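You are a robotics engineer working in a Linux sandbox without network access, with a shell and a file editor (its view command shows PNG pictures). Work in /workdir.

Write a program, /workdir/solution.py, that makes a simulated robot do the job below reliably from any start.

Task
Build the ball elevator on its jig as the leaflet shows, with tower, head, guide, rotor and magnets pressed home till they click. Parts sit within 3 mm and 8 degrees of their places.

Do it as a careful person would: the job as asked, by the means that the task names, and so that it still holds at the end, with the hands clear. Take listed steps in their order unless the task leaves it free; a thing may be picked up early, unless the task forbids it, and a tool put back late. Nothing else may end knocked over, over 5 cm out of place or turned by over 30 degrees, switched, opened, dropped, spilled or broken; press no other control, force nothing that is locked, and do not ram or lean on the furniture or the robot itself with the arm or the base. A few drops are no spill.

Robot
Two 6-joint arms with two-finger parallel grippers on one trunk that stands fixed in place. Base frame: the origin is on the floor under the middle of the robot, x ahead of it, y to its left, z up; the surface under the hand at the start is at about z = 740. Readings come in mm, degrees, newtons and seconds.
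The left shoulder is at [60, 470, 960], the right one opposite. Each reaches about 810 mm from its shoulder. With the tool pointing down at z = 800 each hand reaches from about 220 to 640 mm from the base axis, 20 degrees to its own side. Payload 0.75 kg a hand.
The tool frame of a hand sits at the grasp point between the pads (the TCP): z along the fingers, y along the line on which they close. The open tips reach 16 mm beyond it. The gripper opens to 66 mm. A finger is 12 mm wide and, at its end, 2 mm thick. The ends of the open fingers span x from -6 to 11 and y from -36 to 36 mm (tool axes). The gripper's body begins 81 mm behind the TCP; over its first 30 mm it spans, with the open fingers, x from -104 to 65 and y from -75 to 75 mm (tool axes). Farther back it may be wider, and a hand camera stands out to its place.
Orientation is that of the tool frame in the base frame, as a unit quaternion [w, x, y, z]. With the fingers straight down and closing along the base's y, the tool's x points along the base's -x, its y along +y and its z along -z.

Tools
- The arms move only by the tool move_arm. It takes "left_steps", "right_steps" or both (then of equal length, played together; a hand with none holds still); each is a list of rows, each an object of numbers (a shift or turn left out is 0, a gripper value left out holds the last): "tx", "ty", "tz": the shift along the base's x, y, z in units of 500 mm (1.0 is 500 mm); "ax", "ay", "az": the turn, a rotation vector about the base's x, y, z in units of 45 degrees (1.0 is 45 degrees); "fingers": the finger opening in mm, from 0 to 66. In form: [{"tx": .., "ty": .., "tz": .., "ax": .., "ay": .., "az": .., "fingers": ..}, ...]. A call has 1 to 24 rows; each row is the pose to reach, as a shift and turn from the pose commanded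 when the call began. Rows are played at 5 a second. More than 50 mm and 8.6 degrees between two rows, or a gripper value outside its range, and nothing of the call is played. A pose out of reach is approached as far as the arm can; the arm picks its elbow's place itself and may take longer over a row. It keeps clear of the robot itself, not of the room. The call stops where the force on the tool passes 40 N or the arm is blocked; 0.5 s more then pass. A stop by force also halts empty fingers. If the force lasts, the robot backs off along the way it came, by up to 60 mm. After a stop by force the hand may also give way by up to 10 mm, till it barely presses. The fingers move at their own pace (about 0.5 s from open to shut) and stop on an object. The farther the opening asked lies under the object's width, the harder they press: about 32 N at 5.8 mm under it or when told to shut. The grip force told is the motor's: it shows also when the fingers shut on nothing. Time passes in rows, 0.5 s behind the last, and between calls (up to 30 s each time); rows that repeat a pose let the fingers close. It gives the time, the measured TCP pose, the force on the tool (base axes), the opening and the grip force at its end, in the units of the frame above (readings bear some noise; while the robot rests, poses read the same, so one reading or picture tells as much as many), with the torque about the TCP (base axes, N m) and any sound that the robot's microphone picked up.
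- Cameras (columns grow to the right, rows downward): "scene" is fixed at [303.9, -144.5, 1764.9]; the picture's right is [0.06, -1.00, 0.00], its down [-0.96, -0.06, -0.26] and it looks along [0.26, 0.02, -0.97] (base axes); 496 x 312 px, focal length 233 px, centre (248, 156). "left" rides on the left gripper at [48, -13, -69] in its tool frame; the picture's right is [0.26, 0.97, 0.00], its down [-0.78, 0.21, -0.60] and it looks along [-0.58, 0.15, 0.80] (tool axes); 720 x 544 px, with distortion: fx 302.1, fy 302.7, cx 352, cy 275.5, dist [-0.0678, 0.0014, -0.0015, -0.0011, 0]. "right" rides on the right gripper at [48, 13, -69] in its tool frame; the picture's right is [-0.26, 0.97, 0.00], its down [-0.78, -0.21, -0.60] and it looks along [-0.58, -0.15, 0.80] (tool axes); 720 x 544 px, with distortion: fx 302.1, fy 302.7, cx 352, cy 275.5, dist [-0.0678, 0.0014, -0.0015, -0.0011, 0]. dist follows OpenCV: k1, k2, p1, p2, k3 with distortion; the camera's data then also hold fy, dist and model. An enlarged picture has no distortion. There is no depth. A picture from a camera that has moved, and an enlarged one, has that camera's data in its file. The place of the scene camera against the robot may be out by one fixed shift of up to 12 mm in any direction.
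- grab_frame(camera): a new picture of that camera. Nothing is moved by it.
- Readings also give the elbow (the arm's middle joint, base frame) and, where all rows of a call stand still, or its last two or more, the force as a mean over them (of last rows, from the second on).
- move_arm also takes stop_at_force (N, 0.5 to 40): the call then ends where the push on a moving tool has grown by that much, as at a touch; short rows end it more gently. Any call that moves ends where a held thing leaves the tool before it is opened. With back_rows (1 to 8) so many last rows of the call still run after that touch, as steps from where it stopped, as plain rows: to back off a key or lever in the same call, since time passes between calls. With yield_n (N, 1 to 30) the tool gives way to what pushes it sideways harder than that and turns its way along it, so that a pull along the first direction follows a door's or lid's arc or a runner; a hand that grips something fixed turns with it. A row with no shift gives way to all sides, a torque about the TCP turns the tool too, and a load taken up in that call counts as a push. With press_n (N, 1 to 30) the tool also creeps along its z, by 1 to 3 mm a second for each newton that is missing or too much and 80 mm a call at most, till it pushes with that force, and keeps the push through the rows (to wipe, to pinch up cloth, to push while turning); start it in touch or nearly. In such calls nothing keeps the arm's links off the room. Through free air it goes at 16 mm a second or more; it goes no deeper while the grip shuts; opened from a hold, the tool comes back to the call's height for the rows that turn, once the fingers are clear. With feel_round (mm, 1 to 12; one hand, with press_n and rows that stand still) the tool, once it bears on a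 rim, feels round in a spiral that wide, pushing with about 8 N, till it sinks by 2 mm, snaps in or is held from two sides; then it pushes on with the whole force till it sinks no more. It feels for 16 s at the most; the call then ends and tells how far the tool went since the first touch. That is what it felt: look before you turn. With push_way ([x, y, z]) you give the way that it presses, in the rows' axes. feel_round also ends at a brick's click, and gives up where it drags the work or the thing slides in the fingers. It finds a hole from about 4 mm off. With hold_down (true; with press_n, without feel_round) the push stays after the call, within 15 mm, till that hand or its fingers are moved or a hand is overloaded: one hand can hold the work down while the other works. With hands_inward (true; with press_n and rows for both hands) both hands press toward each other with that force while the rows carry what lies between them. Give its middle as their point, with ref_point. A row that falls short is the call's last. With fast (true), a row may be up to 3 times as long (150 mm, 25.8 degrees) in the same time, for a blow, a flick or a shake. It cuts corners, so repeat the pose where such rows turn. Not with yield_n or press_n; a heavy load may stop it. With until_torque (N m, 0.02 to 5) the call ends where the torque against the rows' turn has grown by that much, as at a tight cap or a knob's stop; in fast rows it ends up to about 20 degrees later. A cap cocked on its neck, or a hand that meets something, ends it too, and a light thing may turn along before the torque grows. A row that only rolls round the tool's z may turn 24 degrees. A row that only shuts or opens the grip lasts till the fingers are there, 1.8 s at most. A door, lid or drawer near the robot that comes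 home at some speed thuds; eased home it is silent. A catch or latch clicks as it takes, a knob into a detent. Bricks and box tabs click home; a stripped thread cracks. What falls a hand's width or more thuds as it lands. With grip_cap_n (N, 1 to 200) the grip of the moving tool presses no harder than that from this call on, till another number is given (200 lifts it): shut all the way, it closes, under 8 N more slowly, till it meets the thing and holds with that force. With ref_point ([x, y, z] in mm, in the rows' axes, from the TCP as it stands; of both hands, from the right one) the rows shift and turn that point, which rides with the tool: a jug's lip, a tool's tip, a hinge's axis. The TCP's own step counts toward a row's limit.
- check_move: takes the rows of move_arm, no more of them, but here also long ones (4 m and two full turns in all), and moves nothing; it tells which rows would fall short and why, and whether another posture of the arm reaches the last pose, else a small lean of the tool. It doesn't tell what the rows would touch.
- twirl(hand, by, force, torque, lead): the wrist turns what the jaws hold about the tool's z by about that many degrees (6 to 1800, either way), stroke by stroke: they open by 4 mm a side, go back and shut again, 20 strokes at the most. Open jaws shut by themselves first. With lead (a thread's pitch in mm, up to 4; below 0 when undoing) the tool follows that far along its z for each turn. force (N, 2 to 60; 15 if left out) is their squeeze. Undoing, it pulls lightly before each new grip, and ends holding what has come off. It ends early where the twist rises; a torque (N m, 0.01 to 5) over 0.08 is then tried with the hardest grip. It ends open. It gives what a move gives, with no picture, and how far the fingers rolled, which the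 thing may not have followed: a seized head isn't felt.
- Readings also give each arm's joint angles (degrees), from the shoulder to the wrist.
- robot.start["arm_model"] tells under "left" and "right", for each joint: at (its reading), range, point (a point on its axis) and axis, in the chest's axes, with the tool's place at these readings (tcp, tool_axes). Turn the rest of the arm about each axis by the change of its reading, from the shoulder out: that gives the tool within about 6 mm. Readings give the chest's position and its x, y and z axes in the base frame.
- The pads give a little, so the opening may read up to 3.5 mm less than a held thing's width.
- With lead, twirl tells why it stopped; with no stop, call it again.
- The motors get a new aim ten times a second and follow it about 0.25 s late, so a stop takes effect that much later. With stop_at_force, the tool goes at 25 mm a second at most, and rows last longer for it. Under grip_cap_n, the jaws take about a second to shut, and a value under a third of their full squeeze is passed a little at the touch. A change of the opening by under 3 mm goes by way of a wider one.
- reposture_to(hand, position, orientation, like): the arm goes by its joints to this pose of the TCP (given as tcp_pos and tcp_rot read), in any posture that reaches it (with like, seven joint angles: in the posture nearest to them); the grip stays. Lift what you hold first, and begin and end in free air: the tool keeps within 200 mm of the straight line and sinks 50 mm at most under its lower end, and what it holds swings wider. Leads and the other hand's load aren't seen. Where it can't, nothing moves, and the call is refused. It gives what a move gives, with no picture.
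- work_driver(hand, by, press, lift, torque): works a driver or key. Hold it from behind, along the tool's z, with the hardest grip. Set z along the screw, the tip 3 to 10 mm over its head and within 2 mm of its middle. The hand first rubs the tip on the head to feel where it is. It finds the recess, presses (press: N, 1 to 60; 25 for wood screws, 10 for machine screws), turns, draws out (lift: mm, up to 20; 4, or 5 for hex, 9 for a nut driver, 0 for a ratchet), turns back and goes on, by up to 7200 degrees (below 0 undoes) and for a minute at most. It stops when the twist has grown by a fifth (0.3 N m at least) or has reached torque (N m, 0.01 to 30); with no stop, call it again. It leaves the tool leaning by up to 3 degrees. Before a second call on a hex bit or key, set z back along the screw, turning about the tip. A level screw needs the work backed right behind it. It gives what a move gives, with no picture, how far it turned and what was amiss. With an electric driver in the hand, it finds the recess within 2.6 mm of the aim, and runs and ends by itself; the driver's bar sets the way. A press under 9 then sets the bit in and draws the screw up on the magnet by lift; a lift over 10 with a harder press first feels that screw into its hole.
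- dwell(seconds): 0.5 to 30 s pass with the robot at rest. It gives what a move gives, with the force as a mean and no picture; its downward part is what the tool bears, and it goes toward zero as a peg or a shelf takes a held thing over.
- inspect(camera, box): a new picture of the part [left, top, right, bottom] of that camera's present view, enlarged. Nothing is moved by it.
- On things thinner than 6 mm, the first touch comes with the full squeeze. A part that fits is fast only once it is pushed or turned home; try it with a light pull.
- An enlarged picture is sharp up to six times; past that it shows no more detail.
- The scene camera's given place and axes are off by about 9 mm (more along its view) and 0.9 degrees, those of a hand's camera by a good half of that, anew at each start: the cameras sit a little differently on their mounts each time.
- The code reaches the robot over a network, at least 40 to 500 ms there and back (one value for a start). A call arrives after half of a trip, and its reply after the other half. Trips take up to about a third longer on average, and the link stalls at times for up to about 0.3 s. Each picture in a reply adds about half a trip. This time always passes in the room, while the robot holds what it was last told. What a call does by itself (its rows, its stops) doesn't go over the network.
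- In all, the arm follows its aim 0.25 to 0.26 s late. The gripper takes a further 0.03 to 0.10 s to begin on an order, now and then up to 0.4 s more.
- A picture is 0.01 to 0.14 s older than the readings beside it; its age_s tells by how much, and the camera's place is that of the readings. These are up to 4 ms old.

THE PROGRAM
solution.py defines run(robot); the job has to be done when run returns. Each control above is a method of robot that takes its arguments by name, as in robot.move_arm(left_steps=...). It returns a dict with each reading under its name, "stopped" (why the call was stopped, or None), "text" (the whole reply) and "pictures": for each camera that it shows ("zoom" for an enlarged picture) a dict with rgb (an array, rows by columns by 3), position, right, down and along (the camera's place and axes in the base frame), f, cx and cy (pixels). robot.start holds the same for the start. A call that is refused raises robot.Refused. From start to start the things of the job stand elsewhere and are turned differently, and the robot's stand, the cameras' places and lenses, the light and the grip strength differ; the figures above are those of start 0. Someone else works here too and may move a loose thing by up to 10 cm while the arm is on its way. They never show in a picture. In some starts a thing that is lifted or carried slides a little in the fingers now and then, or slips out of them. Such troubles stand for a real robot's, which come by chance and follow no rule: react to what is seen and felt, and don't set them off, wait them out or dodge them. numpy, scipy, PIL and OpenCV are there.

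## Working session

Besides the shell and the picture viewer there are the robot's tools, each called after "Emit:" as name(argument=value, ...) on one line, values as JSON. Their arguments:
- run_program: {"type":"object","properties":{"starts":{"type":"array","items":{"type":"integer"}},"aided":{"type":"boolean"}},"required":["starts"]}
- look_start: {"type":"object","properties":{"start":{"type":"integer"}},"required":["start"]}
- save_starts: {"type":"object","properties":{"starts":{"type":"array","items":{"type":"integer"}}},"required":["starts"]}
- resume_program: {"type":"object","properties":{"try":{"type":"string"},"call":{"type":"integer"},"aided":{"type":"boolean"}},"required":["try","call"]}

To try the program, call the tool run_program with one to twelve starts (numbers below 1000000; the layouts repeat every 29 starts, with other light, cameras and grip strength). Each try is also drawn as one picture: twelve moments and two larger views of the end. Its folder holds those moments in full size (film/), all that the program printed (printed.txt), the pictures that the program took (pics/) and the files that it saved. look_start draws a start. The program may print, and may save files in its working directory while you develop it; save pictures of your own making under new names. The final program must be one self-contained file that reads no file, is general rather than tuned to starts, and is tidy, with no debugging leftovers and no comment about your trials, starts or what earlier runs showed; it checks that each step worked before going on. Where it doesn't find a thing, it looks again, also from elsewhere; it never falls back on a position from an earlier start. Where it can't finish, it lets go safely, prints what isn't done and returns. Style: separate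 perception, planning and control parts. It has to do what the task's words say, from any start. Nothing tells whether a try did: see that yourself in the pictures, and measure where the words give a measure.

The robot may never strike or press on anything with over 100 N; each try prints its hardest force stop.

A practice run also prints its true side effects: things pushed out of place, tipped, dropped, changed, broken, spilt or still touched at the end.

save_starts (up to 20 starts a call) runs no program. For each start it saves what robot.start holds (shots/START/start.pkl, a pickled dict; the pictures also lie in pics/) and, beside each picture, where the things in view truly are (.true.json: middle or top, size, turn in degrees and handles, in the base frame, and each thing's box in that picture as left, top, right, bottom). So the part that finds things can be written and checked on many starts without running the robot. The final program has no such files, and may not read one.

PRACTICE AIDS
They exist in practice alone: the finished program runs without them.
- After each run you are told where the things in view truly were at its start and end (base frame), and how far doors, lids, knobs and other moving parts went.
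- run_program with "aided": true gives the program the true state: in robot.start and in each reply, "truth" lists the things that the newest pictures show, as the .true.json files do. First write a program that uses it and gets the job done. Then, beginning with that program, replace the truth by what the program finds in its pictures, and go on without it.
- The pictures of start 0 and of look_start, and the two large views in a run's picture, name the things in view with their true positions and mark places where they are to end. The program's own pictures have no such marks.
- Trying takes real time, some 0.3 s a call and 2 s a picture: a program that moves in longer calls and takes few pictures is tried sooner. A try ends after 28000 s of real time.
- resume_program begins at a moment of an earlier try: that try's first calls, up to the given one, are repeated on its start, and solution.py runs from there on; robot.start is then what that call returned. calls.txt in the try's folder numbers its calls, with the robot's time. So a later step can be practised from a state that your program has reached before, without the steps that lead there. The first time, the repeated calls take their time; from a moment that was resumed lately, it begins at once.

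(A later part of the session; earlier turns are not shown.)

```bash
cd /workdir && cat src/60_control.py src/57_site.py src/00_head.py
```

```text
# ======================================================================================================
# Control: moving the soft arms, and taking pictures
# ======================================================================================================

SAG = np.array([0, 0.13, 0.14, 0.56, 0.25, 0])          # degrees that a joint sinks per N m of the arm's weight
STICK = np.array([0.14, 0.35, 0.2, 0.06, 0.08, 0.1])    # degrees that a joint trails its aim through friction
DRAG = np.array([0, 0.085, 0.04, 0.05, 0.03, 0])        # and how many more per N m
STIFFNESS = np.array([2.0, 4.3, 4.5, 1.3, 1.5, 0.3])    # N m per degree
JITTER = np.array([0.06, 0.1, 0.12, 0.12, 0.11, 0.14])  # degrees by which a joint misses by chance
FINELY = {"yield_n": 30}                                # such calls follow their rows most exactly


def camera_pose(picture):
    u, _, v = np.linalg.svd(np.stack([picture["right"], picture["down"], picture["along"]], 1))
    return pose(picture["position"], u @ v)


class Arm:
    """What one arm reads, what it was last told, and what it holds."""

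    def __init__(self, hand, start):
        self.hand = hand
        self.chain = Chain(hand, np.round(np.add(start["chest position"], start["arm_model"][hand]["point"][1])))
        self.read(start)
        self.aim = self.reading - 0.8 * SAG * self.chain.loads(self.reading)
        self.lens = {key: value for key, value in start["pictures"][hand].items() if key != "rgb"}
        self.picture_size = np.array(start["pictures"][hand]["rgb"].shape[1::-1])
        self.limb = Limb(hand, self.chain.shoulder, inverse(self.chain.tool(self.reading)) @ camera_pose(self.lens))
        self.stick, self.doubt = STICK.copy(), np.multiply.outer((STICK + 0.05) ** 2, np.diag([1, 0.3]))
        self.bias = np.eye(4)                  # how far its reckoning is off the map, where it stands
        self.held, self.in_hand = None, None   # a part that it carries, and that part's pose in the tool frame
        self.clasped = None                    # a thing that it grips where it stands

    def read(self, reply):
        """Takes the readings; the joint angles are sharpened with the tool's pose, which is told more finely."""
        angles = np.delete(reply[self.hand + "_joint angles"], 2)
        told = pose(reply[self.hand + "_tcp_pos"], Rotation.from_quat(np.roll(reply[self.hand + "_tcp_rot"], -1)).as_matrix())
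        J = self.chain.rates(angles)
        weighted = J.T * np.repeat([1, 0.2], 3)
        self.reading = angles + np.linalg.solve(weighted @ J + 5 * np.eye(6), weighted @ difference(self.chain.tool(angles), told))
        self.opening = reply[self.hand + "_gripper_width"]
        self.force = np.array(reply.get(self.hand + "_mean force", reply[self.hand + "_contact_force"]))  # debug

    @property
    def q(self):
        return self.limb.true(self.reading)

    @property
    def tool(self):
        return self.limb.tool(self.q)

    def balls(self):
        return hand_balls(self.limb, self.opening, None if self.held is None else (self.held.shape, self.in_hand))

    def resting_aim(self, postures):
        """The aims under which the joints stay in these postures without straining against their friction."""
        readings = self.limb.reading(postures)
        return readings - SAG * self.limb.loads(readings)

    def rows_along(self, path, speed):
        """Postures along a dense path, one for each row, and the way (-1 to 1) that each joint last turned."""
        tools = self.limb.tool(path)
        turns = Rotation.from_matrix(tools[1:, :3, :3] @ np.swapaxes(tools[:-1, :3, :3], 1, 2)).magnitude() / RAD
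        shifts, steps = norm(np.diff(tools[:, :3, 3], axis=0), axis=1), np.diff(path, axis=0)
        progress = np.r_[0, np.cumsum(np.max([shifts / speed * 5, turns / 6.5, np.abs(steps).max(1) / 11], 0) + 1e-9)]
        paces = np.cumsum(np.r_[0.5, np.ones(int(progress[-1])), 0.5, 0])
        rows = np.array([np.interp(paces / paces[-1] * progress[-1], progress, joint) for joint in path.T]).T
        ways = [np.zeros(6)]
        for step in np.diff(np.vstack([path[0], rows]), axis=0):
            ways.append(np.clip(ways[-1] + step / 0.05, -1, 1))
        return rows, np.array(ways[1:])

    def moving_aim(self, postures, ways):
        """The aims under which the joints, turning these ways, just get to these postures."""
        return self.resting_aim(postures) + ways * (self.stick + DRAG * np.abs(self.limb.loads(postures)))

    def learn(self, goal, way, span):
        """Shares out what a move of so many degrees through free air missed between each joint's aim and its friction."""
        miss = np.clip(self.q - goal, -3, 3)
        self.doubt += np.diag([0.03 ** 2 + min(0.01 * span, 0.4) ** 2, 0.005 ** 2 + min(0.002 * span, 0.03) ** 2])
        rates = np.stack([np.ones(6), -way], 1) * ((np.abs(way) > 0.9) | (np.abs(miss) > 0.3))[:, None]
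        spread = np.einsum("jab,jb->ja", self.doubt, rates)
        gain = spread / ((spread * rates).sum(1) + JITTER ** 2)[:, None]
        self.doubt -= gain[:, :, None] * spread[:, None]
        self.aim, self.stick = self.aim + gain[:, 0] * miss, np.clip(self.stick + gain[:, 1] * miss, -STICK, 3 * STICK)

    def joint_step(self, tool, way):
        """How far each joint turns as the tool goes this way from a pose, and how firmly (-1 to 1) it has to lean for that."""
        step = self.limb.posture(pose(way) @ tool) - self.limb.posture(tool)
        return step, np.clip(step / 0.04, -1, 1)

    def bearing_aim(self, tool, way, force, point):
        """The aim for a pose that is met moving this way, with this push at this point (all in the base frame)."""
        _, places, axes = self.limb.links(self.q)
        torques = np.cross(axes, point - places) @ force / 1000
        return self.moving_aim(self.limb.posture(tool), self.joint_step(tool, way)[1]) + torques / STIFFNESS


class Rig:
    """Both arms and their cameras."""

    def __init__(self, robot):
        self.robot, self.arms = robot, {hand: Arm(hand, robot.start) for hand in HANDS}
        self.snaps, self.pops = 0, 0   # how many catches have been heard to take, and to let go
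        self.time = robot.start["t"]

    @property
    def sounds(self):
        return self.snaps + self.pops

    def other(self, arm):
        return self.arms[other_hand(arm.hand)]

    def listen(self, reply):
        heard = str(reply.get("heard"))
        self.snaps, self.pops = self.snaps + heard.count("snap") + heard.count("click"), self.pops + heard.count("pop")
        self.time = reply.get("t", self.time)
        return reply

    def play(self, moves, fingers=None, **options):
        """Plays rows of joint aims for one arm or both; steps that are too long for a row are split."""
        moves = {arm: np.vstack([arm.aim, aims]) for arm, aims in moves.items()}
        lengths = np.max([[max(np.divide(gap(a, b), (47, 8.2))) for a, b in itertools.pairwise(arm.chain.tool(aims))]
                          for arm, aims in moves.items()], 0)
        times = np.concatenate([k + np.arange(1, n + 1) / n for k, n in enumerate(lengths.astype(int) + 1)])
        for chunk in np.array_split(times, (len(times) + 23) // 24):
            rows = {arm: np.array([np.interp(chunk, np.arange(len(aims)), joint) for joint in aims.T]).T
                    for arm, aims in moves.items()}
            steps = {arm.hand + "_steps": self.steps(arm, rows[arm], fingers) for arm in moves}
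            reply = self.listen(self.robot.move_arm(**steps, **options))
            stopped = reply["stopped"]
            for arm in self.arms.values():
                arm.read(reply)
            for arm in moves:
                arm.aim = arm.reading - 0.8 * SAG * arm.limb.loads(arm.reading) if stopped else rows[arm][-1]
                arm.doubt[:, 0, 0] += bool(stopped)
            if stopped:
                raise Setback(stopped)

    @staticmethod
    def steps(arm, rows, fingers):
        origin, steps = arm.chain.tool(arm.aim), []
        for T in arm.chain.tool(rows):
            numbers = np.r_[(T[:3, 3] - origin[:3, 3]) / 500, turn_of(T @ inverse(origin)) / 45].round(7).tolist()
            steps.append(dict(zip(("tx", "ty", "tz", "ax", "ay", "az"), numbers)))
            if fingers is not None:
                steps[-1]["fingers"] = float(fingers)
        return steps

    def follow(self, arm, path, speed=190.0, fingers=None, free=True, **options):
        """Moves along a dense path of postures and leaves the joints at rest."""
        rows, ways = arm.rows_along(path, speed)
        self.play({arm: np.vstack([arm.moving_aim(rows, ways), arm.resting_aim(rows[-1])])}, fingers, **options)
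        if free:
            arm.learn(path[-1], ways[-1], norm(path[-1] - path[0]))

    def run_up(self, arm, tool, way, afresh):
        """Draws back a little and comes to a pose moving this way, ready to go on.

        Each joint thus meets the pose from a known side, which makes its friction repeat. The wrist's roll comes last,
        since a turn that ends a move is played less exactly than the rest.
        """
        goal, (step, ways) = arm.limb.posture(tool), arm.joint_step(tool, way)
        sides = np.where(step < 0, -1, 1)
        rows = np.repeat([arm.moving_aim(goal - 1.2 * step - 0.1 * sides, -1.35 * sides), arm.moving_aim(goal, sides),
                          arm.moving_aim(goal, ways)], 2, axis=0)
        rows[:-1, 5] -= 1.3 * sides[5]
        self.play({arm: rows}, **FINELY)
        arm.learn(goal, sides, 15 * afresh)

    def nudge(self, arm, by):
        """Shifts the aim a little without turning it."""
        tool = arm.chain.tool(arm.aim)
        by = arm.chain.tool(arm.aim + arm.joint_step(arm.tool, by)[0])[:3, 3] - tool[:3, 3]
        self.play({arm: [arm.chain.posture(pose(share * by) @ tool) for share in (0.4, 0.75, 1)]}, **FINELY)

    def ease(self, aims):
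        """Takes the aims of one arm or both to new ones close by."""
        self.play({arm: [0.15 * arm.aim + 0.85 * aim, aim] for arm, aim in aims.items()}, **FINELY)

    def relax(self, *arms):
        """Takes all strain out of the joints."""
        self.ease({arm: arm.resting_aim(arm.q) for arm in arms})

    def slide(self, arm, tool, speed=60.0, free=True):
        """Takes the tool to a pose along a straight line."""
        path = straight(arm.limb, arm.tool, tool)
        if np.abs(np.diff(path, axis=0)).max() > 15 or arm.limb.room(path).min() < -8:
            raise Setback("the %s arm can't go straight there" % arm.hand)
        self.follow(arm, path, speed, free=free, **FINELY)

    def haul(self, arm, tools):
        """Takes the tool through these poses against a steady drag, leaning into it as far as it lags."""
        lead, opening = np.zeros(6), arm.opening
        for tool in list(tools) + [tools[-1]] * 2:
            goal = arm.limb.posture(tool)
            self.play({arm: np.linspace(arm.aim, arm.moving_aim(goal, np.sign(goal - arm.q)) + lead, 4)[1:]})
            lead = np.clip(lead + 0.5 * (goal - arm.q), -4, 4)
            distance, angle = gap(arm.tool, tool)
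            log("   try h", "%.0f/%.0f/%.0f/%.0fN" % (distance, angle, arm.opening, norm(arm.force)))
            if distance > 25 or angle > 12 or not -3 < arm.opening - opening < 7:
                break
        self.relax(arm)

    def settle(self, arm, tool, way, tolerances, frame, tries):
        """Runs up to a pose till a frame that rides on the tool is within these six tolerances, or something is in the way."""
        short = 0.0
        for count in range(tries):
            self.run_up(arm, tool, way, count == 0)
            miss = difference(tool @ frame, arm.tool @ frame)
            log("   try t", str(miss[:3].round(1).tolist()).replace(" ", "").replace("0.", ".")[1:-1])
            before, short = short, ((tool - arm.tool) @ frame)[:3, 3] @ way
            if norm(miss / tolerances) < 1 + 0.1 * count or min(before, short) > 1.8 and short > 0.7 * before:
                break

    def grip(self, arm, opening, **options):
        self.play({arm: [arm.aim] * 2}, float(np.clip(opening, 0, WIDE_OPEN)), **options)

    def look(self, arm, target=None, radius=None):
        """A picture from the arm's camera: all that it sees, or enlarged round a ball."""
        lens, size = arm.lens, arm.picture_size
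        middle, half = size / 2, size / 2
        if radius is not None:
            local = apply(inverse(arm.limb.camera(arm.reading)), target)
            flat = local[:2] / max(local[2], 1.0)
            shrink = 1 + lens["dist"][0] * min(flat @ flat, 3)
            zoom = np.clip(size[1] / 2 / (lens["f"] * radius * norm(local) / max(local[2], 1.0) ** 2), 1, 6)
            half = size / 2 / zoom
            middle = np.clip((lens["cx"], lens["cy"]) + lens["f"] * shrink * flat, half, size - half)
        box_ = np.rint(np.r_[middle - half, middle + half]).astype(int).tolist()
        picture = self.listen(self.robot.inspect(camera=arm.hand, box=box_))["pictures"]["zoom"]
        arm.reading = arm.chain.posture(camera_pose(picture) @ inverse(arm.limb.told_mount))
        camera, other = Body(arm.limb.camera(arm.reading)), self.other(arm)
        screens = [Body(inverse(arm.limb.mount), finger_shape(round(arm.opening)), camera),
                   Body(other.tool, finger_shape(round(other.opening))), Body(other.tool, HAND_BODY)]
        return View(picture, camera, arm.limb, arm.reading, screens)



# ======================================================================================================
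# Planning: where the jig has to stand for both arms to work on it
# ======================================================================================================

def blueprint(T):
    """The jig at this pose and the parts on it, in the order of building."""
    things = [Thing("jig", T)]
    for kind in PARTS:
        host = next(thing for thing in things if thing.kind == JOINS[kind].host)
        place = sum(thing.kind == kind for thing in things)
        things.append(Thing(kind, turn(Z * 120 * place) @ JOINS[kind].seat, host))
    return things


def clear_grasps(limb, part, others):
    """The tool poses in which a part can be put in among these other things, and their costs."""
    holds, space, found = grasps(part.kind), Space(others), []
    for twist in same_ways(part.kind)[:24:2] if part.kind == "magnet" else same_ways(part.kind):
        for tool, width, cost in zip(part.T @ twist @ holds.tools, holds.widths, holds.costs):
            if cost < ONLY_TO_CARRY and space.gaps(placed(hand_balls(limb, width + 6) * (1, 1, 1, 1.3), tool[None]), 5).min() > 1:
                found.append((tool, cost / 2 + 0.5 * (1 + tool[2, 2]) + 0.5 * (1 + tool[:3, 2] @ part.T[:3, 2])))
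    return [np.array(column) for column in zip(*found)]


def on_table(places):
    """Poses on the table for a stack of (x, y, yaw)."""
    return poses(np.insert(places[..., :2], 2, TABLE, axis=-1), spin(2, places[..., 2]))


def jig_gaps(places, points):
    """How far the jig, at each of these places, stays from the nearest of the points, seen from above."""
    local = (points[:, :2] - places[..., None, :2]) @ spin(2, places[..., 2])[..., :2, :2]
    return (norm(np.maximum(np.abs(local) - (67.5, 47.5), 0), axis=-1) - 7.5).min(-1)


class Site:
    """Judges places (x, y, yaw) of the jig by how well the arms reach all that has to be done on it."""

    def __init__(self, limbs):
        self.limbs, things = limbs, blueprint(pose(MIDDLE))
        self.steps = [clear_grasps(limbs[0], part, things[:count]) for count, part in enumerate(things) if count]
        self.steadying = clear_grasps(limbs[0], things[2], things[:2] + things[3:])

    def reach(self, places, tools, costs):
        """For each limb and place, the cost of the best of these tool poses."""
        stations = (on_table(places) @ pose(-MIDDLE))[:, None, None] @ np.stack([tools, tools @ shift(z=-STAND_OFF)], 1)
        rooms = np.array([limb.room(limb.posture(stations)).min(-1) for limb in self.limbs])
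        return np.where(rooms > 2, costs + 12 / (np.abs(rooms) + 1), np.inf).min(-1)

    def costs(self, places):
        steadying = self.reach(places, *self.steadying)[::-1]
        return sum((self.reach(places, *step) + (steadying if kind in LEVEL else 0)).min(0) for kind, step in zip(PARTS, self.steps))

    def way(self, jig, things):
        """The jig's poses on the way to the best place, and the loose parts in that way; none if it may stay."""
        here = np.r_[jig.T[:2, 3], turn_of(jig.T)[2]]
        table = next(thing for thing in things if thing.kind == "table")
        walls = np.vstack([apply(thing.T, oblong_edges(110, 110, 12)[0]) for thing in things if "tray" in thing.kind]
                          + [apply(table.T, [(-385, y, 0) for y in range(-300, 400, 20)])])
        parts = [thing for thing in things if thing.kind in PARTS]
        goals = np.array(list(itertools.product(range(280, 501, 20), range(-200, 141, 15), here[2] + np.arange(-140, 141, 10))))
        goals = goals[jig_gaps(goals, walls) > 6]
        prices = 3 + norm(goals[:, :2] - here[:2], axis=1) / 90 + np.abs(goals[:, 2] - here[2]) / 50
        prices += np.concatenate([self.costs(batch) for batch in np.array_split(goals, 40)])
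        best = self.costs(here[None])[0], [], []
        shares = np.linspace(0, 1, 21)[:, None]
        for index in np.argsort(prices)[:400]:
            for powers in ((1, 1, 1), (1, 1, 3), (3, 3, 1)):
                if prices[index] < best[0]:
                    path = here + (goals[index] - here) * shares ** powers
                    gaps = jig_gaps(path, walls)
                    blockers = [part for part in parts if self.blocks(jig_gaps(path, apply(part.T, part.shape.skin)))]
                    total = prices[index] + 3 * len(blockers) + 0.1 * max(powers) + 0.5 * max(0, min(gaps[0], 8) - gaps.min())
                    if total < best[0] and gaps.min() > min(gaps[0], 0) - 4:
                        best = total, on_table(path), blockers
        return best[1:]

    @staticmethod
    def blocks(gaps):
        return gaps[-1] < 14 or gaps.min() < min(8, gaps[0] - 1)


def jig_hold(limbs, path, space):
    """The limb and grasp that take the jig best along these poses, and how many of them they manage."""
    holds, options = grasps("jig"), []
    for (side, limb), index in itertools.product(enumerate(limbs), range(len(holds.costs))):
        tools = path @ holds.tools[index]
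        costs, postures = reach_costs(limb, tools, Z)
        good = np.isfinite(costs) & np.r_[True, np.abs(np.diff(postures[:, 0], axis=0)).max(1) < 40]
        if good[0]:
            balls = hand_balls(limb, holds.widths[index] + 14)
            good &= space.clearance(limb, postures[:, 0], balls, 5) > 4
            count = np.argmin(np.r_[good, False])
            if count > 2:
                options.append((costs[:count].max() + holds.costs[index] + 8 * (1 + tools[0, 2, 2]) - count / 4, side, index, count))
    if not options:
        raise Setback("the jig can't be reached")
    return min(options, key=first)[1:]
"""Builds the ball elevator on its jig with two soft arms and their hand cameras.

Lengths are in mm and angles in degrees. A pose is a 4 x 4 matrix.
The file runs from geometry and shapes through perception and planning to control and the job itself.
"""
import itertools
from collections import Counter, namedtuple
from contextlib import suppress
from functools import cached_property, lru_cache

import cv2
import numpy as np
from scipy.spatial import ConvexHull, cKDTree
from scipy.spatial.transform import Rotation


class Setback(Exception):
    """A step didn't go as planned."""


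class Missed(Setback):
    """A part wasn't where the hand came to take it."""
```

```bash
cd /workdir && cat src/70_bench.py; sed -n '/^def fit_elevator/,$p' src/40_finding.py
```

```text
# ======================================================================================================
# Getting about the bench and looking round it
# ======================================================================================================

PARKED = np.array([8, -18, 102, 0, 88, 0.0])


def cone(direction, spread, rings=2):
    """A direction, and others round it up to so many degrees off."""
    axes = axes_from(direction, (0.61, 0.79, 0.02))
    return np.vstack([direction] + [heading(np.arange(6 * k) * 60 / k, 90 - spread * k / rings) @ axes.T
                                    for k in range(1, rings + 1)])


class Bench:
    """The robot together with what it knows of the things before it."""

    def __init__(self, robot):
        self.rig = Rig(robot)
        self.arms = list(self.rig.arms.values())
        self.limbs = [arm.limb for arm in self.arms]
        self.map = Map(self.limbs)
        self.things, self.jig, self.margin = [], None, 70.0

    @property
    def built(self):
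        """The jig and the parts that are on it."""
        return [thing for thing in self.things if self.jig in thing.chain()]

    @property
    def lying(self):
        return [thing for thing in self.things if all(thing is not arm.held for arm in self.arms)]

    def space(self, arm, without=(), other=True):
        """What this arm has to keep clear of."""
        neighbour = self.rig.other(arm)
        balls = arm_balls(neighbour.limb, neighbour.q, neighbour.balls()) if other else None
        return Space([thing for thing in self.lying if thing not in without], balls)

    def go(self, arm, goal, fingers=None):
        """Takes an arm to a posture by a free way; the other one is parked if it is in the way."""
        stations = find_path(arm.limb, arm.q, goal, arm.balls(), self.space(arm), self.margin)
        neighbour = self.rig.other(arm)
        crowded = Space([], arm_balls(neighbour.limb, neighbour.q, neighbour.balls())).clearance(arm.limb, goal, arm.balls()) \
            < Space([]).clearance(arm.limb, goal, arm.balls(), 8)
        if (stations is None or crowded) and effort(neighbour.q, PARKED) > 0.2 and neighbour.clasped is None:
            self.go(neighbour, PARKED)
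            stations = find_path(arm.limb, arm.q, goal, arm.balls(), self.space(arm), self.margin)
        stations = stations or find_path(arm.limb, arm.q, goal, arm.balls(), self.space(arm), 0.45 * self.margin)
        if stations is None:
            raise Setback("no free way for the %s arm" % arm.hand)
        self.rig.follow(arm, joined(stations, 10), fingers=fingers)

    def view(self, arm, target, radius, direction, distance, spread=20, roll=None):
        """A picture round the target, taken from about this direction and distance."""
        postures, directions = lookouts(arm.limb, target, cone(unit(direction), spread), distance * np.array([0.85, 1, 1.15]))
        away = norm(apply_each(arm.limb.tool(postures), arm.limb.mount[:3, 3]) - target, axis=1)
        costs = effort(postures, arm.q) + angle_between(directions, direction) / 12 + 4 * np.abs(away / distance - 1)
        if roll is not None:
            costs += np.abs(postures[:, 5] - roll) / 15
        spots = target + np.vstack([0 * Z, heading(range(0, 360, 60)) * min(radius or 0, 50) / 2])
        screens = [thing for thing in self.lying if thing.kind in PARTS and (radius or np.inf) < norm(thing.centre - target) < 200]
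        costs += 8 * hidden_shares(spots, directions, screens)
        index = first_clear(arm.limb, postures, costs, arm.balls(), self.space(arm, other=False), self.margin)
        if index is None:
            raise Setback("no place to look from")
        neighbour = self.rig.other(arm)
        sight = np.pad(target + np.outer(np.linspace(0, away[index], 8), directions[index]), ((0, 0), (0, 1)))
        if Space([], arm_balls(neighbour.limb, neighbour.q, neighbour.balls())).gaps(sight, 60, False).min() < 60:
            self.go(neighbour, PARKED)
        self.go(arm, postures[index])
        return self.rig.look(arm, target, radius)

    def towards(self, arm, target, elevation, aside=0.0):
        """A direction from the target that leans towards the arm's shoulder."""
        back = arm.limb.shoulder - target
        return heading(np.arctan2(back[1], back[0]) / RAD + aside, elevation)

    def calibrate(self):
        """Finds each camera's seat from its own fingers, then the joints' offsets from views of the jig."""
        for arm in self.arms:
            shots = []
            for opening, aside in ((16, -15), (WIDE_OPEN, 15)):
                self.rig.grip(arm, opening)
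                shots.append((self.view(arm, MIDDLE, None, self.towards(arm, MIDDLE, 60, aside), 380), arm.opening))
            mount, covariance, support = fit_mount(arm.limb, shots)
            self.map.seat_camera(arm.limb, mount, covariance)
            log("mount", arm.hand, arm.limb.errors[12:], support)
            for view, _ in shots:
                self.sight_jig(view)
            if self.jig is None:
                self.spot_jig(arm, MIDDLE)
            for elevation, aside, distance, roll in ((65, 0, 300, 0), (80, 0, 250, 110), (45, 0, 260, -30),
                                                     (55, 75, 230, -110), (55, -75, 230, 60), (30, 10, 240, 0)):
                with suppress(Setback):
                    direction = self.towards(arm, self.jig.centre, elevation, aside)
                    self.sight_jig(self.view(arm, self.jig.centre, 125, direction, distance, roll=roll))
                self.margin = 45.0
            self.margin = 70.0
            self.go(arm, PARKED)
        self.map.solve()

    def sight_jig(self, view, afresh=False):
        """Notes the jig in the map if the view shows it, and tells whether it does."""
        view.camera.local = view.limb.camera(view.reading)
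        view.screens[0].local = inverse(view.limb.mount)
        found = find_jig(view, self.built)
        if found is None:
            keep("nojig", view)
            return False
        T, traces = found
        if self.jig is None:
            self.jig, afresh = Thing("jig", T), True
            self.things.append(self.jig)
        if afresh:
            self.jig.local = pose(np.r_[T[:2, 3], TABLE], axes_from(Z, T[:3, 1]))
            self.map.add(self.jig)
        if np.greater(gap(self.jig.T, T), (80, 20)).any():
            return False
        self.map.note(view, self.jig, T, traces)
        self.map.solve(keep_open=True)
        return True

    def spot_jig(self, arm, around):
        for step, aside in ((0 * X, 0), (0 * X, 60), (100 * X, -40), (-100 * X, 40), (120 * Y, 0), (-120 * Y, 0)):
            if self.sight_jig(self.view(arm, around + step, 220, self.towards(arm, around + step, 72, aside), 400), True):
                return
        raise Setback("the jig can't be found")

    def locate_jig(self):
        """Finds the jig anew, from high up."""
        self.margin = 70.0
        try:
            self.spot_jig(self.nearest_arm(self.jig.centre), self.jig.centre)
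            for arm, aside in itertools.product(self.arms, (45, -45)):
                self.sight_jig(self.view(arm, self.jig.centre, 115, self.towards(arm, self.jig.centre, 55, aside), 280))
        finally:
            self.margin = 22.0
            self.map.solve()
        log("jig at", self.jig.T[:2, 3], turn_of(self.jig.T)[2])

    def nearest_arm(self, point):
        """The arm that suits a look at this point: a free one, and then the nearer one."""
        return min(self.arms, key=lambda arm: norm(arm.limb.shoulder - point) + 1000 * (arm.held is not None))

    def missing(self):
        kinds = [thing.kind for thing in self.things]
        return [kind for kind in dict.fromkeys(PARTS) if kinds.count(kind) < PARTS.count(kind)]

    def sweep(self, aside=0.0):
        """Views that together cover the table."""
        views = []
        for arm in self.arms:
            for x, y in ((590, 90), (340, 90), (340, 290), (590, 290), (580, 470), (340, 460)):
                target = np.array([x, y * SIDE[arm.hand] - 20, TABLE])
                with suppress(Setback):
                    views.append(self.view(arm, target, 165, self.towards(arm, target, 72, aside), 300))
            self.go(arm, PARKED)
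        return views

    def survey(self):
        """Finds the leaflet, the table, the trays and then the parts."""
        back = np.array([760, -40, TABLE + 90])
        self.things.append(find_leaflet([self.view(arm, back, None, self.towards(arm, back, 35, 20 * SIDE[arm.hand]), 520)
                                         for arm in reversed(self.arms)]))
        views = self.sweep()
        self.things += find_furniture(views)
        self.margin = 45.0
        self.follow_clues(views)
        self.search()
        self.margin = 22.0

    def search(self):
        """Looks all over the table for the missing parts."""
        for aside in (40, -40):
            if self.missing():
                self.follow_clues(self.sweep(aside))

    def search_near(self, point):
        arm, place = self.nearest_arm(point), np.r_[point[:2], TABLE]
        if self.missing():
            self.follow_clues([self.view(arm, place, 165, self.towards(arm, place, 68, aside), 300) for aside in (0, 70, -70)])

    def forget(self, thing):
        self.things = [other for other in self.things if thing not in other.chain()]
        self.map.drop(thing)

    def lose(self, thing):
        """Forgets a part that isn't where it was, and looks for it."""
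        self.forget(thing)
        self.search_near(thing.centre)

    def find_again(self, part):
        if not self.pinpoint(part):
            self.lose(part)

    def follow_clues(self, views):
        """Takes a close look at each place where these views show something unknown, till all parts are found."""
        clues, puzzles = Clues(views, self.lying), []
        while self.missing() and len(puzzles) < 6:
            place, mark = clues.take()
            log("clue", place, mark)
            if mark < 0.22:
                break
            thing = self.identify(place, unusual=len(self.missing()) < 2)
            if thing is None:
                puzzles.append(place)
            else:
                clues.explain(thing)
        for place, aside in itertools.product(puzzles[:3], (50, -50)):
            if self.missing():
                self.identify(place, aside, unusual=True)

    def identify(self, place, aside=0.0, unusual=False):
        """The missing part that lies at this place, if any; it joins the known things."""
        arm = self.nearest_arm(place)
        try:
            wide = self.view(arm, place, 115, self.towards(arm, place, 68, aside), 240)
        except Setback:
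            return None
        close, found = self.rig.look(arm, place, 48), []
        keep("wide", wide, place=place), keep("close", close, place=place)
        green = green_middle(wide, place)
        for kind in self.missing():
            shape = SHAPES[kind]
            spot, reach = (green, 0.4 * shape.radius + 5) if shape.colour == "green" else (place, 0.9 * shape.radius + 5)
            if spot is not None:
                view = wide if shape.radius > 35 else close
                score, thing = guesses(view, kind, spot, self.things, reach, unusual)[0]
                taken = any(other.distance(apply(thing.T, (shape.skin + shape.centre) / 2)).min() < 0
                            for other in self.things if other.kind in PARTS)
                log("   try", kind, score, looks_like(view, thing), taken)
                if score > 0.45 and not taken and (shape.colour == "green" or looks_like(view, thing)):
                    found.append((score - 0.3 * (kind == "magnet"), thing))
        for _, thing in sorted(found, key=first, reverse=True)[:2]:
            self.things.append(thing)
            if self.pinpoint(thing):
                return thing
            self.things.remove(thing)
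        return None

    def pinpoint(self, thing):
        """Looks at a loose part from three sides and settles its pose; tells whether it is there."""
        arm, views = self.nearest_arm(thing.centre), []
        for elevation, aside in ((72, 0), (50, 65), (50, -65)):
            direction = self.towards(arm, thing.centre, elevation, aside)
            views.append(self.view(arm, thing.centre, thing.shape.radius + 12, direction, 170 + thing.shape.radius, 30))
        score, T = best_pose(views, thing, self.things)
        resting, *spreads = at_rest(thing.kind, T, self.things)
        log("pinpoint", thing.kind, score, spreads, resting[:3, 3], "rise", resting[2, 3] - T[2, 3])
        for view in views:
            keep("pin", view, Thing(thing.kind, T))
        if score < SURE[thing.kind]:
            return False
        thing.local = resting
        self.map.add(thing, *spreads)
        for view in views:
            seen = Thing(thing.kind, T)
            traces, _ = fit([(view, seen)], [seen], [Tie(seen, (1, 1))], (1.2, 0.7), self.near(thing), 150)
            self.map.note(view, thing, seen.T, traces)
        self.map.solve()
        return True

    def near(self, thing):
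        return [other for other in self.lying
                if other is not thing and other.kind in PARTS and norm(other.centre - thing.centre) < 150]

def fit_elevator(views, built):
    """Fits the parts on the jig to these views; gives how well each is borne out, for those that can be seen."""
    cameras, pairs = [view.camera for view in views], list(itertools.product(views, built))
    ties = [camera_tie(view, built[0].centre) for view in views]
    fit([(view, built[0]) for view in views] + pairs, cameras, ties, (4, 3, 2), built, 120)
    for _ in range(3):
        before = [part.T for part in built]
        traces, _ = fit(pairs, cameras + built[1:], ties + seat_ties(built[1:], (2, 2, 6, 2, 2, 2)), (3, 2, 1.2, 0.7, 0.5), built, 120)
        if all(gap(T, part.T)[0] < 1.5 for T, part in zip(before, built)):
            break
    plain = sorted((trace for trace in traces if len(trace) > max(8, 0.2 * trace.whole)), key=Trace.support)
    return {trace.body: trace.support() for trace in plain}


def find_in_seat(views, kind, host, seat, built):
    """The part that these views show in a seat, or partly in it; or None."""
    trials = []
    for height in (0, 3, 6):
        part = Thing(kind, seat @ shift(z=height), host)
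        fit([(view, part) for view in views], [part], [Tie(part, (0.4, 0.4, 3, 2, 2, 2))], (2, 1.2, 0.7), built, 120)
        trials.append((np.mean(sorted(quality(view, part, built) for view in views)[-2:]), part))
    score, part = max(trials, key=first)
    log("   in seat?", kind, score)
    part.seat = seat
    return part if score > 0.68 else None


def hold_tie(part, tool, slack=1.0):
    """What the pads allow a held part: to slide between them, and to turn about the line on which they close."""
    twist = 4.0 if part.kind == "rotor" else 0.5 if part.kind == "magnet" else 1.5
    spreads = np.array([2 * slack, 0.3, 2 * slack, twist, 5 * slack, twist])
    return Tie(part, spreads, to=tool, axes=inverse(part.T) @ tool.T @ pose(PAD))


def sight_tie(part, tool, eye):
    """What one camera leaves open of a held part's pose: mostly how far away it is."""
    frame = inverse(part.T) @ pose(part.centre, axes_from(unit(part.centre - eye), tool.T[:3, 1]))
    return Tie(part, (0.2, 0.2, 2.5, 1, 2, 1), to=tool, axes=frame)


def find_in_hand(view, kind, in_hand, others):
    """A held part's pose in the tool frame, from a view by that hand's camera: as it was, unless another is plainly better."""
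    tool = Body(inverse(view.limb.mount), on=view.camera)
    trials = [(max(0.42, quality(view, Thing(kind, in_hand, tool), others) + 0.06), in_hand)]
    for x, z, angle in [(0, 0, 0)] + list(itertools.product((0, -4, 4), (0, 5, -5), (0, -12, 12, -26, 26))):
        part = Thing(kind, shift(x, 0, z) @ turn_about(PAD, Y * angle) @ in_hand, tool)
        fit([(view, part)], [part], [hold_tie(part, tool)], (2.5, 1.6, 1, 0.6)[2 * (len(trials) == 1):], others, 150)
        trials.append((quality(view, part, others) - 0.008 * norm(apply(part.local @ inverse(in_hand), PAD) - PAD), part.local))
        if max(trials, key=first)[0] > {2: 0.88, 3: 0.75, 7: 0.7}.get(len(trials), 1):
            break
    log("   try q", "%d/%d" % (100 * trials[0][0] - 6, 100 * max(trials[1:], key=first)[0]))
    return max(trials, key=first)[1]
```

```bash
cd /workdir && cat tools/debug.py exp/main.py tools/ov.py tools/lg.sh tmp/mv.py tools/show.py tools/dev.py tools/mk.sh; ls runs | tail -14
```

```text
import pickle as _pickle, time as _time, traceback as _tb, signal as _signal, resource as _resource
LIMIT = [2700, 3300]   # robot seconds, real seconds
class Halt(BaseException): pass
def _halt(*a): raise Halt('watchdog')
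_signal.signal(_signal.SIGVTALRM, _halt); _signal.setitimer(_signal.ITIMER_VIRTUAL, 90, 5); _resource.setrlimit(_resource.RLIMIT_CPU, (900, 900)); _W0 = _time.time()
np.set_printoptions(precision=2, suppress=True, linewidth=220)
_LOG, _KEPT, _MOVES, _T0 = [], [], [], _time.process_time()
_STATE = {'t': 0, 'calls': 0}
def log(*a):
    _LOG.append("%4d %5.0f %4.0f " % (_STATE['calls'], _STATE['t'], _time.process_time() - _T0) + " ".join("%.2f" % x if isinstance(x, (float, np.floating)) else str(x) for x in a))
def _put(k):
    with open('kept.stream', 'ab') as f: _pickle.dump(k, f)
def keep(tag, view, *bodies, **extra):
    sc = [(b.T, 'hand' if b.shape is HAND_BODY else float(b.shape.pieces[0][0, 1] + 0.4) * 2) for b in view.screens]
    _put(dict(tag=tag, call=_STATE['calls'], jpg=cv2.imencode('.jpg', view.rgb, [1, 97, cv2.IMWRITE_JPEG_SAMPLING_FACTOR, cv2.IMWRITE_JPEG_SAMPLING_FACTOR_444])[1], f=view.f, middle=view.middle, camera=view.camera.T, hand=view.limb and view.limb.hand,
                      reading=view.reading, screens=sc, bodies=[(b.kind, b.T) for b in bodies], **extra))
def dump(**extra):
    open('log.txt', 'w').write("\n".join(_LOG) + "\n")
    _pickle.dump(dict(kept=_KEPT, **extra), open('kept.pkl', 'wb')); _pickle.dump(_MOVES, open('moves.pkl', 'wb'))
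class Spy:
    def __init__(self, robot):
        self._r, self.start, self.Refused, self.truth = robot, robot.start, robot.Refused, []; self.seen = {}
    def __getattr__(self, name):
        def call(**k):
            if _STATE['t'] > LIMIT[0] or _time.time() - _W0 > LIMIT[1]: raise Halt('limit')
            _STATE['calls'] += 1; _signal.setitimer(_signal.ITIMER_VIRTUAL, 90, 5)
            r = getattr(self._r, name)(**k)
            _STATE['t'] = r.get('t', _STATE['t'])
            if name in ('move_arm', 'dwell'): _MOVES.append((_STATE['calls'], _STATE.get('tag'), k, {a: b for a, b in r.items() if a not in ('pictures', 'text', 'truth')}))
            if r.get('truth'): self.truth = r['truth']; self.seen.update({(t['name'], tuple(t['centre'])): t for t in self.truth})
            for l in r['text'].split('\n'):
                if l.startswith('heard') or r['stopped'] and not l.startswith(('left_', 'right_', 't:', 'chest', 'truth')): log('   try >>', r['heard'].replace(' ', '').upper()) if l.startswith('heard') else log('   >>', l[:300])
            return r
        return call
def save(obj, name):
    names = {id(v): ('g', k) for k, v in globals().items() if isinstance(v, (type, Shape)) and not k.startswith('_') and getattr(v, '__module__', '') == Spy.__module__}
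    names.update({id(v): ('s', k) for k, v in SHAPES.items()})
    class P(_pickle.Pickler):
        def persistent_id(self, o): return ('r', 0) if isinstance(o, Spy) else names.get(id(o))
    with open('state_%s.pkl' % name, 'wb') as f: P(f).dump((obj, dict(_STATE)))
    log('SAVED', name); open('log.txt', 'w').write('\n'.join(_LOG) + '\n')
def restore(path, robot):
    class U(_pickle.Unpickler):
        def persistent_load(self, p): return robot if p[0] == 'r' else SHAPES[p[1]] if p[0] == 's' else globals()[p[1]]
    obj, st = U(open('/workdir/runs/' + path, 'rb')).load(); _STATE.update(st)
    return obj
def run(robot):
    robot = Spy(robot)
    job = restore(RESUME, robot) if RESUME else Job(robot)
    try: job.build()
    except BaseException: log(_tb.format_exc()[-900:])
    finally:
        print(job.shortcomings(), sum('SETBACK' in l for l in _LOG), 'setbacks; cpu', round(_time.process_time() - _T0), 'MB', _resource.getrusage(0).ru_maxrss // 1024, 'real', round(_time.time() - _W0)); dump()
# overview of a run: ov.py RUN [from] [to]
import sys,re
a=sys.argv+['0','99999'][len(sys.argv)-2:];out=[];ne=0
for l in open(f'/workdir/runs/{a[1]}/log.txt'):
    w=l.split()
    if len(w)<4 or not w[0].isdigit() or not int(a[2])<=int(w[0])<=int(a[3]): continue
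    c,t,k=w[0],w[1],w[3]
    if k in('PICK','PRESS','RAKE','MISSED'): out.append(f'| {c}@{t} {k[:5].lower()} {w[4][:3]}'+(w[5][0].upper() if k=='PICK' else ''))
    elif k=='SLIDE': out.append(f'| {c}@{t} slide')
    elif k=='SET': out.append('down')
    elif k=='SETBACK': out.append(f'!{c} '+' '.join(w[4:]).replace('the ','')[:26]+'!')
    elif k=='FED': out.append('h'+re.findall(r'-?\d+\.\d*',l)[2])
    elif k=='try' and w[4]=='>>': out.append(w[5])
print(' '.join(out))
#!/bin/bash
# compact log view: lg.sh RUN [from-call] [to-call]
awk -v a=${2:-0} -v b=${3:-99999} '($1+0>=a && $1+0<=b) || ($1!~/^[0-9]+$/ && b==99999)' /workdir/runs/$1/log.txt | awk '/   try /{printf " %s=%s%s",$5,$6,($7=="True"?"+":"");next}{printf "\n%s",$0}' | tr -s ' ' | cut -c1-${W:-220}; echo
import sys,pickle,numpy as np
np.set_printoptions(precision=1,suppress=True,linewidth=220)
M=pickle.load(open(f'/workdir/runs/{sys.argv[1]}/moves.pkl','rb'));h=sys.argv[4]
for c,tag,k,r in M:
    if int(sys.argv[2])<=c<=int(sys.argv[3]):
        s=k.get(h+'_steps');l=np.array([s[-1].get(a,0) for a in('tx','ty','tz','ax','ay','az')])*[500,500,500,45,45,45] if s else None
        print(c,'%.1f'%r['t'],len(s or []),l,'q',np.delete(r[h+'_joint angles'],2),'p',np.array(r[h+'_tcp_pos']),'F',np.array(r[h+'_contact_force']),np.array(r[h+'_torque']).round(2).tolist(),r.get('heard'),len([x for x in k if 'steps' in x]))
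# show.py RUN tags from to [cols] [size] [raw]
import sys
exec(open('/workdir/tools/dev.py').read())
a=sys.argv
D=kept(a[1]);ks=[k for k in D['kept'] if int(a[3])<=k['call']<=int(a[4]) and k['tag'] in a[2].split(',')]
print([(k['tag'],k['call'],k['hand']) for k in ks])
cols=int(a[5]) if len(a)>5 else 3;size=int(a[6]) if len(a)>6 else 480
if os.path.exists('/workdir/tmp/a.png'): os.remove('/workdir/tmp/a.png')
mont([draw(kview(k),[] if len(a)>7 else kbodies(k),kbodies(k),crop=False,size=size) for k in ks],'/workdir/tmp/a.png',cols)
import sys,glob,pickle,time,os
sys.path.insert(0,'/workdir/tools')
for f in sorted(glob.glob('/workdir/src/*.py')): exec(compile(open(f).read(),f,'exec'))
from mont import mont,Image
from views import load,upright
from truth import truth
np.set_printoptions(precision=2,suppress=True,linewidth=200)
def campose(c):
    u,_,v=np.linalg.svd(np.stack([c['right'],c['down'],c['along']],1));return pose(c['position'],u@v)
def draw(view,bodies,others=(),zoom=1,crop=True,size=None):
    img=cv2.resize(view.rgb,None,fx=zoom,fy=zoom,interpolation=cv2.INTER_CUBIC);allp=[]
    for b in bodies:
        t=Trace(view,b,others,2000)
        if len(t)<8: continue
        t.search(4);_,bel=t.misses(max(2,.45*t.scale));allp.append(t.pixels)
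        for p,w in zip(t.pixels,bel): cv2.circle(img,tuple(np.rint(((p+.5)*zoom-.5)*16).astype(int)),18,(255,0,255) if w>.2 else (255,0,0),-1,cv2.LINE_AA,4)
    if crop and allp:
        p=np.vstack(allp);c=(p.min(0)+p.max(0))/2*zoom;r=((p.max(0)-p.min(0)).max()/2+25)*zoom
        im=Image.fromarray(img).crop((int(c[0]-r),int(c[1]-r),int(c[0]+r),int(c[1]+r)))
        return im.resize((size,size),Image.LANCZOS) if size else im
    im=Image.fromarray(img)
    return im.resize((size,int(size*im.height/im.width)),Image.LANCZOS) if size else im

def toolpose(r,h): q=list(r[h+'_tcp_rot']);return pose(r[h+'_tcp_pos'],Rotation.from_quat(q[1:]+q[:1]).as_matrix())
def undist(c):
    K=np.array([[c['f'],0,c['cx']-.5],[0,c['fy'],c['cy']-.5],[0,0,1]]);K2=K.copy();K2[1,1]=c['f']
    return {**c,'rgb':cv2.undistort(c['rgb'],K,np.array(c['dist']),None,K2)}
def plot(series,w=800,h=150,lim=None,label=''):
    im=np.full((h,w,3),255,np.uint8);lo,hi=lim or (min(np.min(s) for s in series),max(np.max(s) for s in series))
    for g in np.arange(np.ceil(lo),hi,1): im[int((hi-g)/(hi-lo)*(h-1))]=200 if g else 120
    for s,c in zip(series,[(255,0,0),(0,0,255),(0,150,0),(0,0,0),(200,120,0),(200,0,200)]):
        cv2.polylines(im,[np.int32(np.c_[np.linspace(0,w-1,len(s)),(hi-np.asarray(s))/(hi-lo)*(h-1)])],False,c,1,cv2.LINE_AA)
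    cv2.putText(im,label,(3,12),0,.45,(0,0,0));im[-1]=0;im[:,-1]=0;return Image.fromarray(im)
def log(*a): print(*["%.2f"%x if isinstance(x,(float,np.floating)) else x for x in a])
def keep(*a,**k): pass
def kept(run):
    D=pickle.load(open(f'/workdir/runs/{run}/kept.pkl','rb')) if os.path.exists(f'/workdir/runs/{run}/kept.pkl') else {'kept':[]}
    if os.path.exists(f'/workdir/runs/{run}/kept.stream'):
        f=open(f'/workdir/runs/{run}/kept.stream','rb')
        while f.peek(1): D['kept'].append(pickle.load(f))
    return D
def kview(k):
    cam=Body(k['camera']);sc=[Body(T,HAND_BODY if w=='hand' else finger_shape(round(w))) for T,w in k['screens']]
    v=View(dict(rgb=cv2.imdecode(k['jpg'],1),f=k['f'],cx=k['middle'][0]+.5,cy=k['middle'][1]+.5),cam,None,k['reading'],sc);v.hand=k['hand'];return v
def kbodies(k): return [Thing(n,T) for n,T in k['bodies']]
NAMES={'elevator jig':'jig','elevator foot':'foot','motor cover':'cover','gear motor':'motor','elevator tower':'tower','chute head':'head','curved ball guide':'guide','three-armed rotor':'rotor','rod magnet':'magnet','elevator parts tray':'dark tray','rotor parts tray':'white tray','ball elevator leaflet':'leaflet'}
def mytruth(D):
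    tj=[t for t in D['truth'] if 'jig' in t['name']][0];J=D['jig'];W=pose([*J[:2,3],740],axes_from(Z,J[:3,1]))@inverse(pose([*tj['centre'][:2],740])@turn(Z*tj['yaw']))
    return [(NAMES[t['name']],apply(W,t['centre']),t['yaw']+turn_of(W)[2],t['tilt']) for t in D['truth'] if t['name'] in NAMES]
def start_of(s): return pickle.load(open(f'/workdir/shots/{s}/start.pkl','rb'))
def layout(s):
    out=[]
    for t in truth(s):
        k=NAMES.get(t['name'])
        if k in('jig','white tray','dark tray'): out.append(Thing(k,shift(*t['centre'][:2],740)@turn(Z*t['yaw'])))
    return sorted(out,key=lambda t:t.kind!='jig')+[Thing('leaflet',shift(max(754,out[0].T[0,3]+210),-60,740))]
def state(run,name):
    class U(pickle.Unpickler):
        def persistent_load(self, p): return None if p[0] == 'r' else SHAPES[p[1]] if p[0] == 's' else globals()[p[1]]
    j=U(open(glob.glob(f'/workdir/runs/{run}/state_{name}.pkl')[0], 'rb')).load()[0]
    if not hasattr(j,'caught'): j.caught,j.pops_reckoned,j.rig.snaps,j.rig.pops,j.rig.time=set(j.built),0,j.rig.catches,0,0
    return j
def get(b,kind,i=0): return [t for t in b.things if t.kind==kind][i]
#!/bin/bash
# mk.sh [RUN CALL]: debug build, optionally resuming from a saved state
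cd /workdir; if [ -n "$1" ]; then ls runs/$1/state_$2.pkl; echo "RESUME = '$1/state_$2.pkl'"  > tmp/resume.py; else echo "RESUME = None" > tmp/resume.py; fi
tools/build.sh tools/debug.py tmp/resume.py exp/main.py; python3 -m pyflakes solution.py 2>/dev/null | grep -v "redefinition of unused 'run'"
043_start0
044_start16
045_start10
045_start11
045_start13
045_start14
045_start15
045_start17
045_start18
045_start3
045_start4
045_start6
045_start8
045_start9
```

```bash
cd /workdir && for s in 3 6 8 9 10 11 13 14 15 17; do echo "== $s"; python3 tools/ov.py 045_start$s | sed 's/.*\(| [0-9]*@[0-9]* pick rot.*\)/\1/' | cut -c1-1100; done; cat tmp/mg.py
```

```text
== 3
| 659@1205 pick rotL SNAP h-0.9 | 728@1314 pick magL h1. SNAP h-0.2 | 804@1436 pick magL h6.8 h5.9 h6.2 h1. POP SNAP h0.9 THUD | 936@1662 press mag !966 fingers missed magnet! | 1009@1837 press hea | 1041@1899 press rot | 1082@1974 press rot | 1123@2046 press gui POP SNAP | 1145@2086 press tow | 1207@2222 pick magL SNAP h-0.2 | 1272@2328 press rot | 1313@2398 press rot | 1353@2469 press rot !1455 magnet can't be found!
== 6
| 1035@1806 pick rotR h7.9 h7.8 h8.2 SNAP h0.3 | 1133@1946 pick magL down | 1166@2014 pick magR down | 1193@2069 pick magR down | 1221@2123 pick magR down | 1250@2186 pick magR down | 1278@2240 pick magR h8.8 SNAP POP h0.5 | 1357@2363 press hea POP SNAP | 1388@2415 press gui SNAP POP | 1412@2458 press tow | 1438@2502 press mag | 1479@2574 press hea | 1507@2620 press rot | 1549@2698 press gui
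== 8
| 638@1301 pick rotL SNAP h-1.2 | 707@1430 pick magL SNAP h0.5 | 771@1548 pick magL h6. h5.5 h5.5 SNAP h-0.2 | 866@1711 pick magL SNAP h-0.4 | 955@1924 press mag POP SNAP | 1011@2056 press mag POP SNAP | 1055@2145 press hea POP | 1100@2244 press tow SNAP | 1139@2348 press mag POP SNAP | 1183@2434 press hea
== 9
| 735@1209 pick rotL SNAP h-1.2 | 804@1308 pick magL SNAP h-1.4 | 870@1407 pick magL h0.5 h0.3 POP h0.8 | 958@1518 press mag | 999@1587 press hea | 1028@1633 press rot | 1069@1703 press mag | 1112@1774 press gui POP SNAP | 1135@1811 press tow | 1161@1852 press mag | 1217@1961 press mag | 1260@2039 press hea POP SNAP | 1291@2086 press mag | 1334@2154 press hea POP SNAP | 1363@2197 press tow | 1390@2238 press gui POP SNAP | 1413@2276 press rot | 1471@2385 press tow | 1538@2516 press mag POP SNAP | 1575@2585 press rot | 1615@2650 press gui POP SNAP | 1637@2686 pick magL
== 10
| 745@1285 pick rotL SNAP h-1.2 | 814@1392 pick magL down | 844@1458 pick magL SNAP h-0.3 | 908@1552 pick magL h7.6 !967 stopped in row 7 (left han! down | 1001@1722 press mag POP | 1059@1837 press hea | 1157@2007 pick magL POP h5. !1214 a catch has let go! down | 1246@2168 press hea | 1275@2219 press gui POP SNAP | 1299@2261 press tow | 1326@2308 press rot | 1365@2372 press hea | 1393@2417 press gui | 1422@2466 pick magL h5.9 POP h9. !1486 a catch has let go! !1502 nowhere to take magnet as ! !1517 nowhere to take magnet as ! !1536 nowhere to take magnet as !
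== 11
| 942@1631 pick rotL SNAP h-1.3 | 1010@1733 pick magL down | 1037@1786 pick magL down | 1065@1836 pick magL down | 1093@1885 pick magL h0.7 h-0.9 POP h0.4 | 1195@2032 press hea | 1275@2191 press gui POP SNAP | 1303@2240 press tow | 1329@2282 press rot | 1369@2349 press hea | 1398@2396 press gui POP SNAP | 1422@2438 press tow | 1450@2484 press rot | 1489@2552 press hea | 1518@2600 press gui POP SNAP | 1541@2640 press tow | 1567@2682 press rot
== 13
| 656@1192 pick rotR h7.8 SNAP h0. | 734@1323 pick magL down | 766@1397 pick magR down | 801@1475 pick magR down | 832@1549 pick magR down | 863@1625 pick magR h-2.4 h-3.1 h-3.6 | 959@1818 press hea | 1008@1934 press mag | 1031@2011 press mag | 1036@2033 press mag | 1040@2042 pick magR h6.1 h5.6 SNAP h-0.3 | 1128@2181 press mag | 1171@2259 pick magR h5.6 h5.9 SNAP h-0.
== 14
| 845@1502 pick rotL SNAP h-0. | 915@1616 pick magL down | 945@1678 pick magL SNAP h-3.8 | 1017@1795 pick magL SNAP h-0.2 | 1090@1922 pick magL down | 1121@1985 pick magL SNAP h-0.
== 15
| 473@731 pick rotL SNAP h-0.4 | 539@825 pick magL down | 568@880 pick magL SNAP h-1.3 | 653@1012 pick magL h5.8 h0.3 h0.4 h0.5 | 775@1198 press rot | 836@1320 press mag !869 fingers missed magnet! | 892@1429 press mag !921 fingers missed magnet! | 959@1564 press mag !989 fingers missed magnet! | 1029@1719 press mag | 1109@1870 pick magL h6.1 h5.4 SNAP h0.3 | 1204@2003 pick magL down | 1235@2056 pick magL h11.9 !1286 left arm can't go straight! down | 1319@2189 press mag | 1359@2243 pick magL h5.9 h5.4 h8.7 !1433 left arm can't go straight! down | 1466@2407 press mag POP | 1522@2507 press hea | 1595@2640 pick magL
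== 17
| 573@1139 pick rotL SNAP h-0.9 | 640@1252 pick magL SNAP h-1.2 | 711@1386 press rot | 750@1461 pick magL h5.4 h5.8 h5.4 h5.5 SNAP h0. | 863@1646 pick magL SNAP h0.1 | 944@1827 press mag | 985@1906 press hea | 1017@1963 press mag !1203 magnet can't be found! !1372 magnet can't be found!
exec(open('/workdir/tools/dev.py').read())
import re
KIND=sys.argv[1]
g=np.array([(x,0,z) for z in np.linspace(0,1,40) for x in np.linspace(0,1,30)])
def fp(op):
    z=15.26-g[:,2]*20;s=(15.26-z)/45.26;x=(-1.23-16.35*s)*(1-g[:,0])+(8.66+9.15*s)*g[:,0]
    p=np.vstack([np.c_[x,op/2+4.59*s,z],np.c_[x,op/2+1.69+19.9*s,z]]);return np.vstack([p,p*(1,-1,1)])
for r in sorted(glob.glob('/workdir/runs/04[25]_*')):
    r=r.split('/')[-1];L=open(f'/workdir/runs/{r}/log.txt').read().split('\n')
    if not any('FED '+KIND in l for l in L): continue
    K=[k for k in kept(r)['kept'] if k['tag']=='line'];snd='';last='';new=True
    for l in L:
        w=l.split()
        if 'PICK' in l: snd='';last='';new=True
        if 'try >>' in l: snd+=w[-1]+' '
        if re.search(r'try \d+N',l): last=w[-2]+w[-1]
        if 'FED '+KIND in l:
            d=[float(x) for x in re.findall(r'-?\d+\.\d*',l)[:6]]
            ks=[k for k in K if k['call']<=int(w[0])];k=ks[-1];B=kbodies(k);m=B[-1];ro=[b for b in B if b.kind==JOINS[KIND].host][0]
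            tool=k['screens'][0][0];ih=inverse(m.T)@tool;P=apply(ih,fp({'magnet':10,'guide':13.3}[KIND]))
            if d[2]<4 and (new or snd):
                if KIND=='magnet': cl=P[norm(P[:,:2],axis=1)<7.85,2].min()-6.65
                else: cl=ro.shape.distance(apply(JOINS[KIND].seat,P)).min()
                print(r[2:].replace('_start',':'),w[0],'low' if m.T[2,3]<800 else 'up ','h%.1f tilt %.1f'%(d[2],np.hypot(d[3],d[4])),'clear %.1f now %.1f'%(cl,ro.distance(apply(m.T,P)).min()),'pad',apply(ih,PAD).round(1),'app',ih[:3,2].round(1),last,snd);new=False
            snd=''
```

```bash
cd /workdir && ls runs/004_start0/pics | head -30; ls runs/045_start14 | head -50
```

```text
000_left.json
000_left.png
000_right.json
000_right.png
000_scene.json
000_scene.png
003_right.json
003_right.png
004_zoom.json
004_zoom.png
005_zoom.json
005_zoom.png
006_zoom.json
006_zoom.png
009_right.json
009_right.png
010_zoom.json
010_zoom.png
011_zoom.json
011_zoom.png
012_zoom.json
012_zoom.png
014_right.json
014_right.png
015_zoom.json
015_zoom.png
016_zoom.json
016_zoom.png
017_zoom.json
017_zoom.png
calls.txt
film
film.png
kept.pkl
kept.stream
log.txt
moves.pkl
pics
printed.txt
solution.py
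state_0.pkl
state_1017.pkl
state_1090.pkl
state_1121.pkl
state_1186.pkl
state_163.pkl
state_206.pkl
state_255.pkl
state_304.pkl
state_335.pkl
state_482.pkl
state_502.pkl
state_557.pkl
state_610.pkl
state_676.pkl
state_697.pkl
state_718.pkl
state_739.pkl
state_759.pkl
state_791.pkl
state_835.pkl
state_845.pkl
state_915.pkl
state_945.pkl
```

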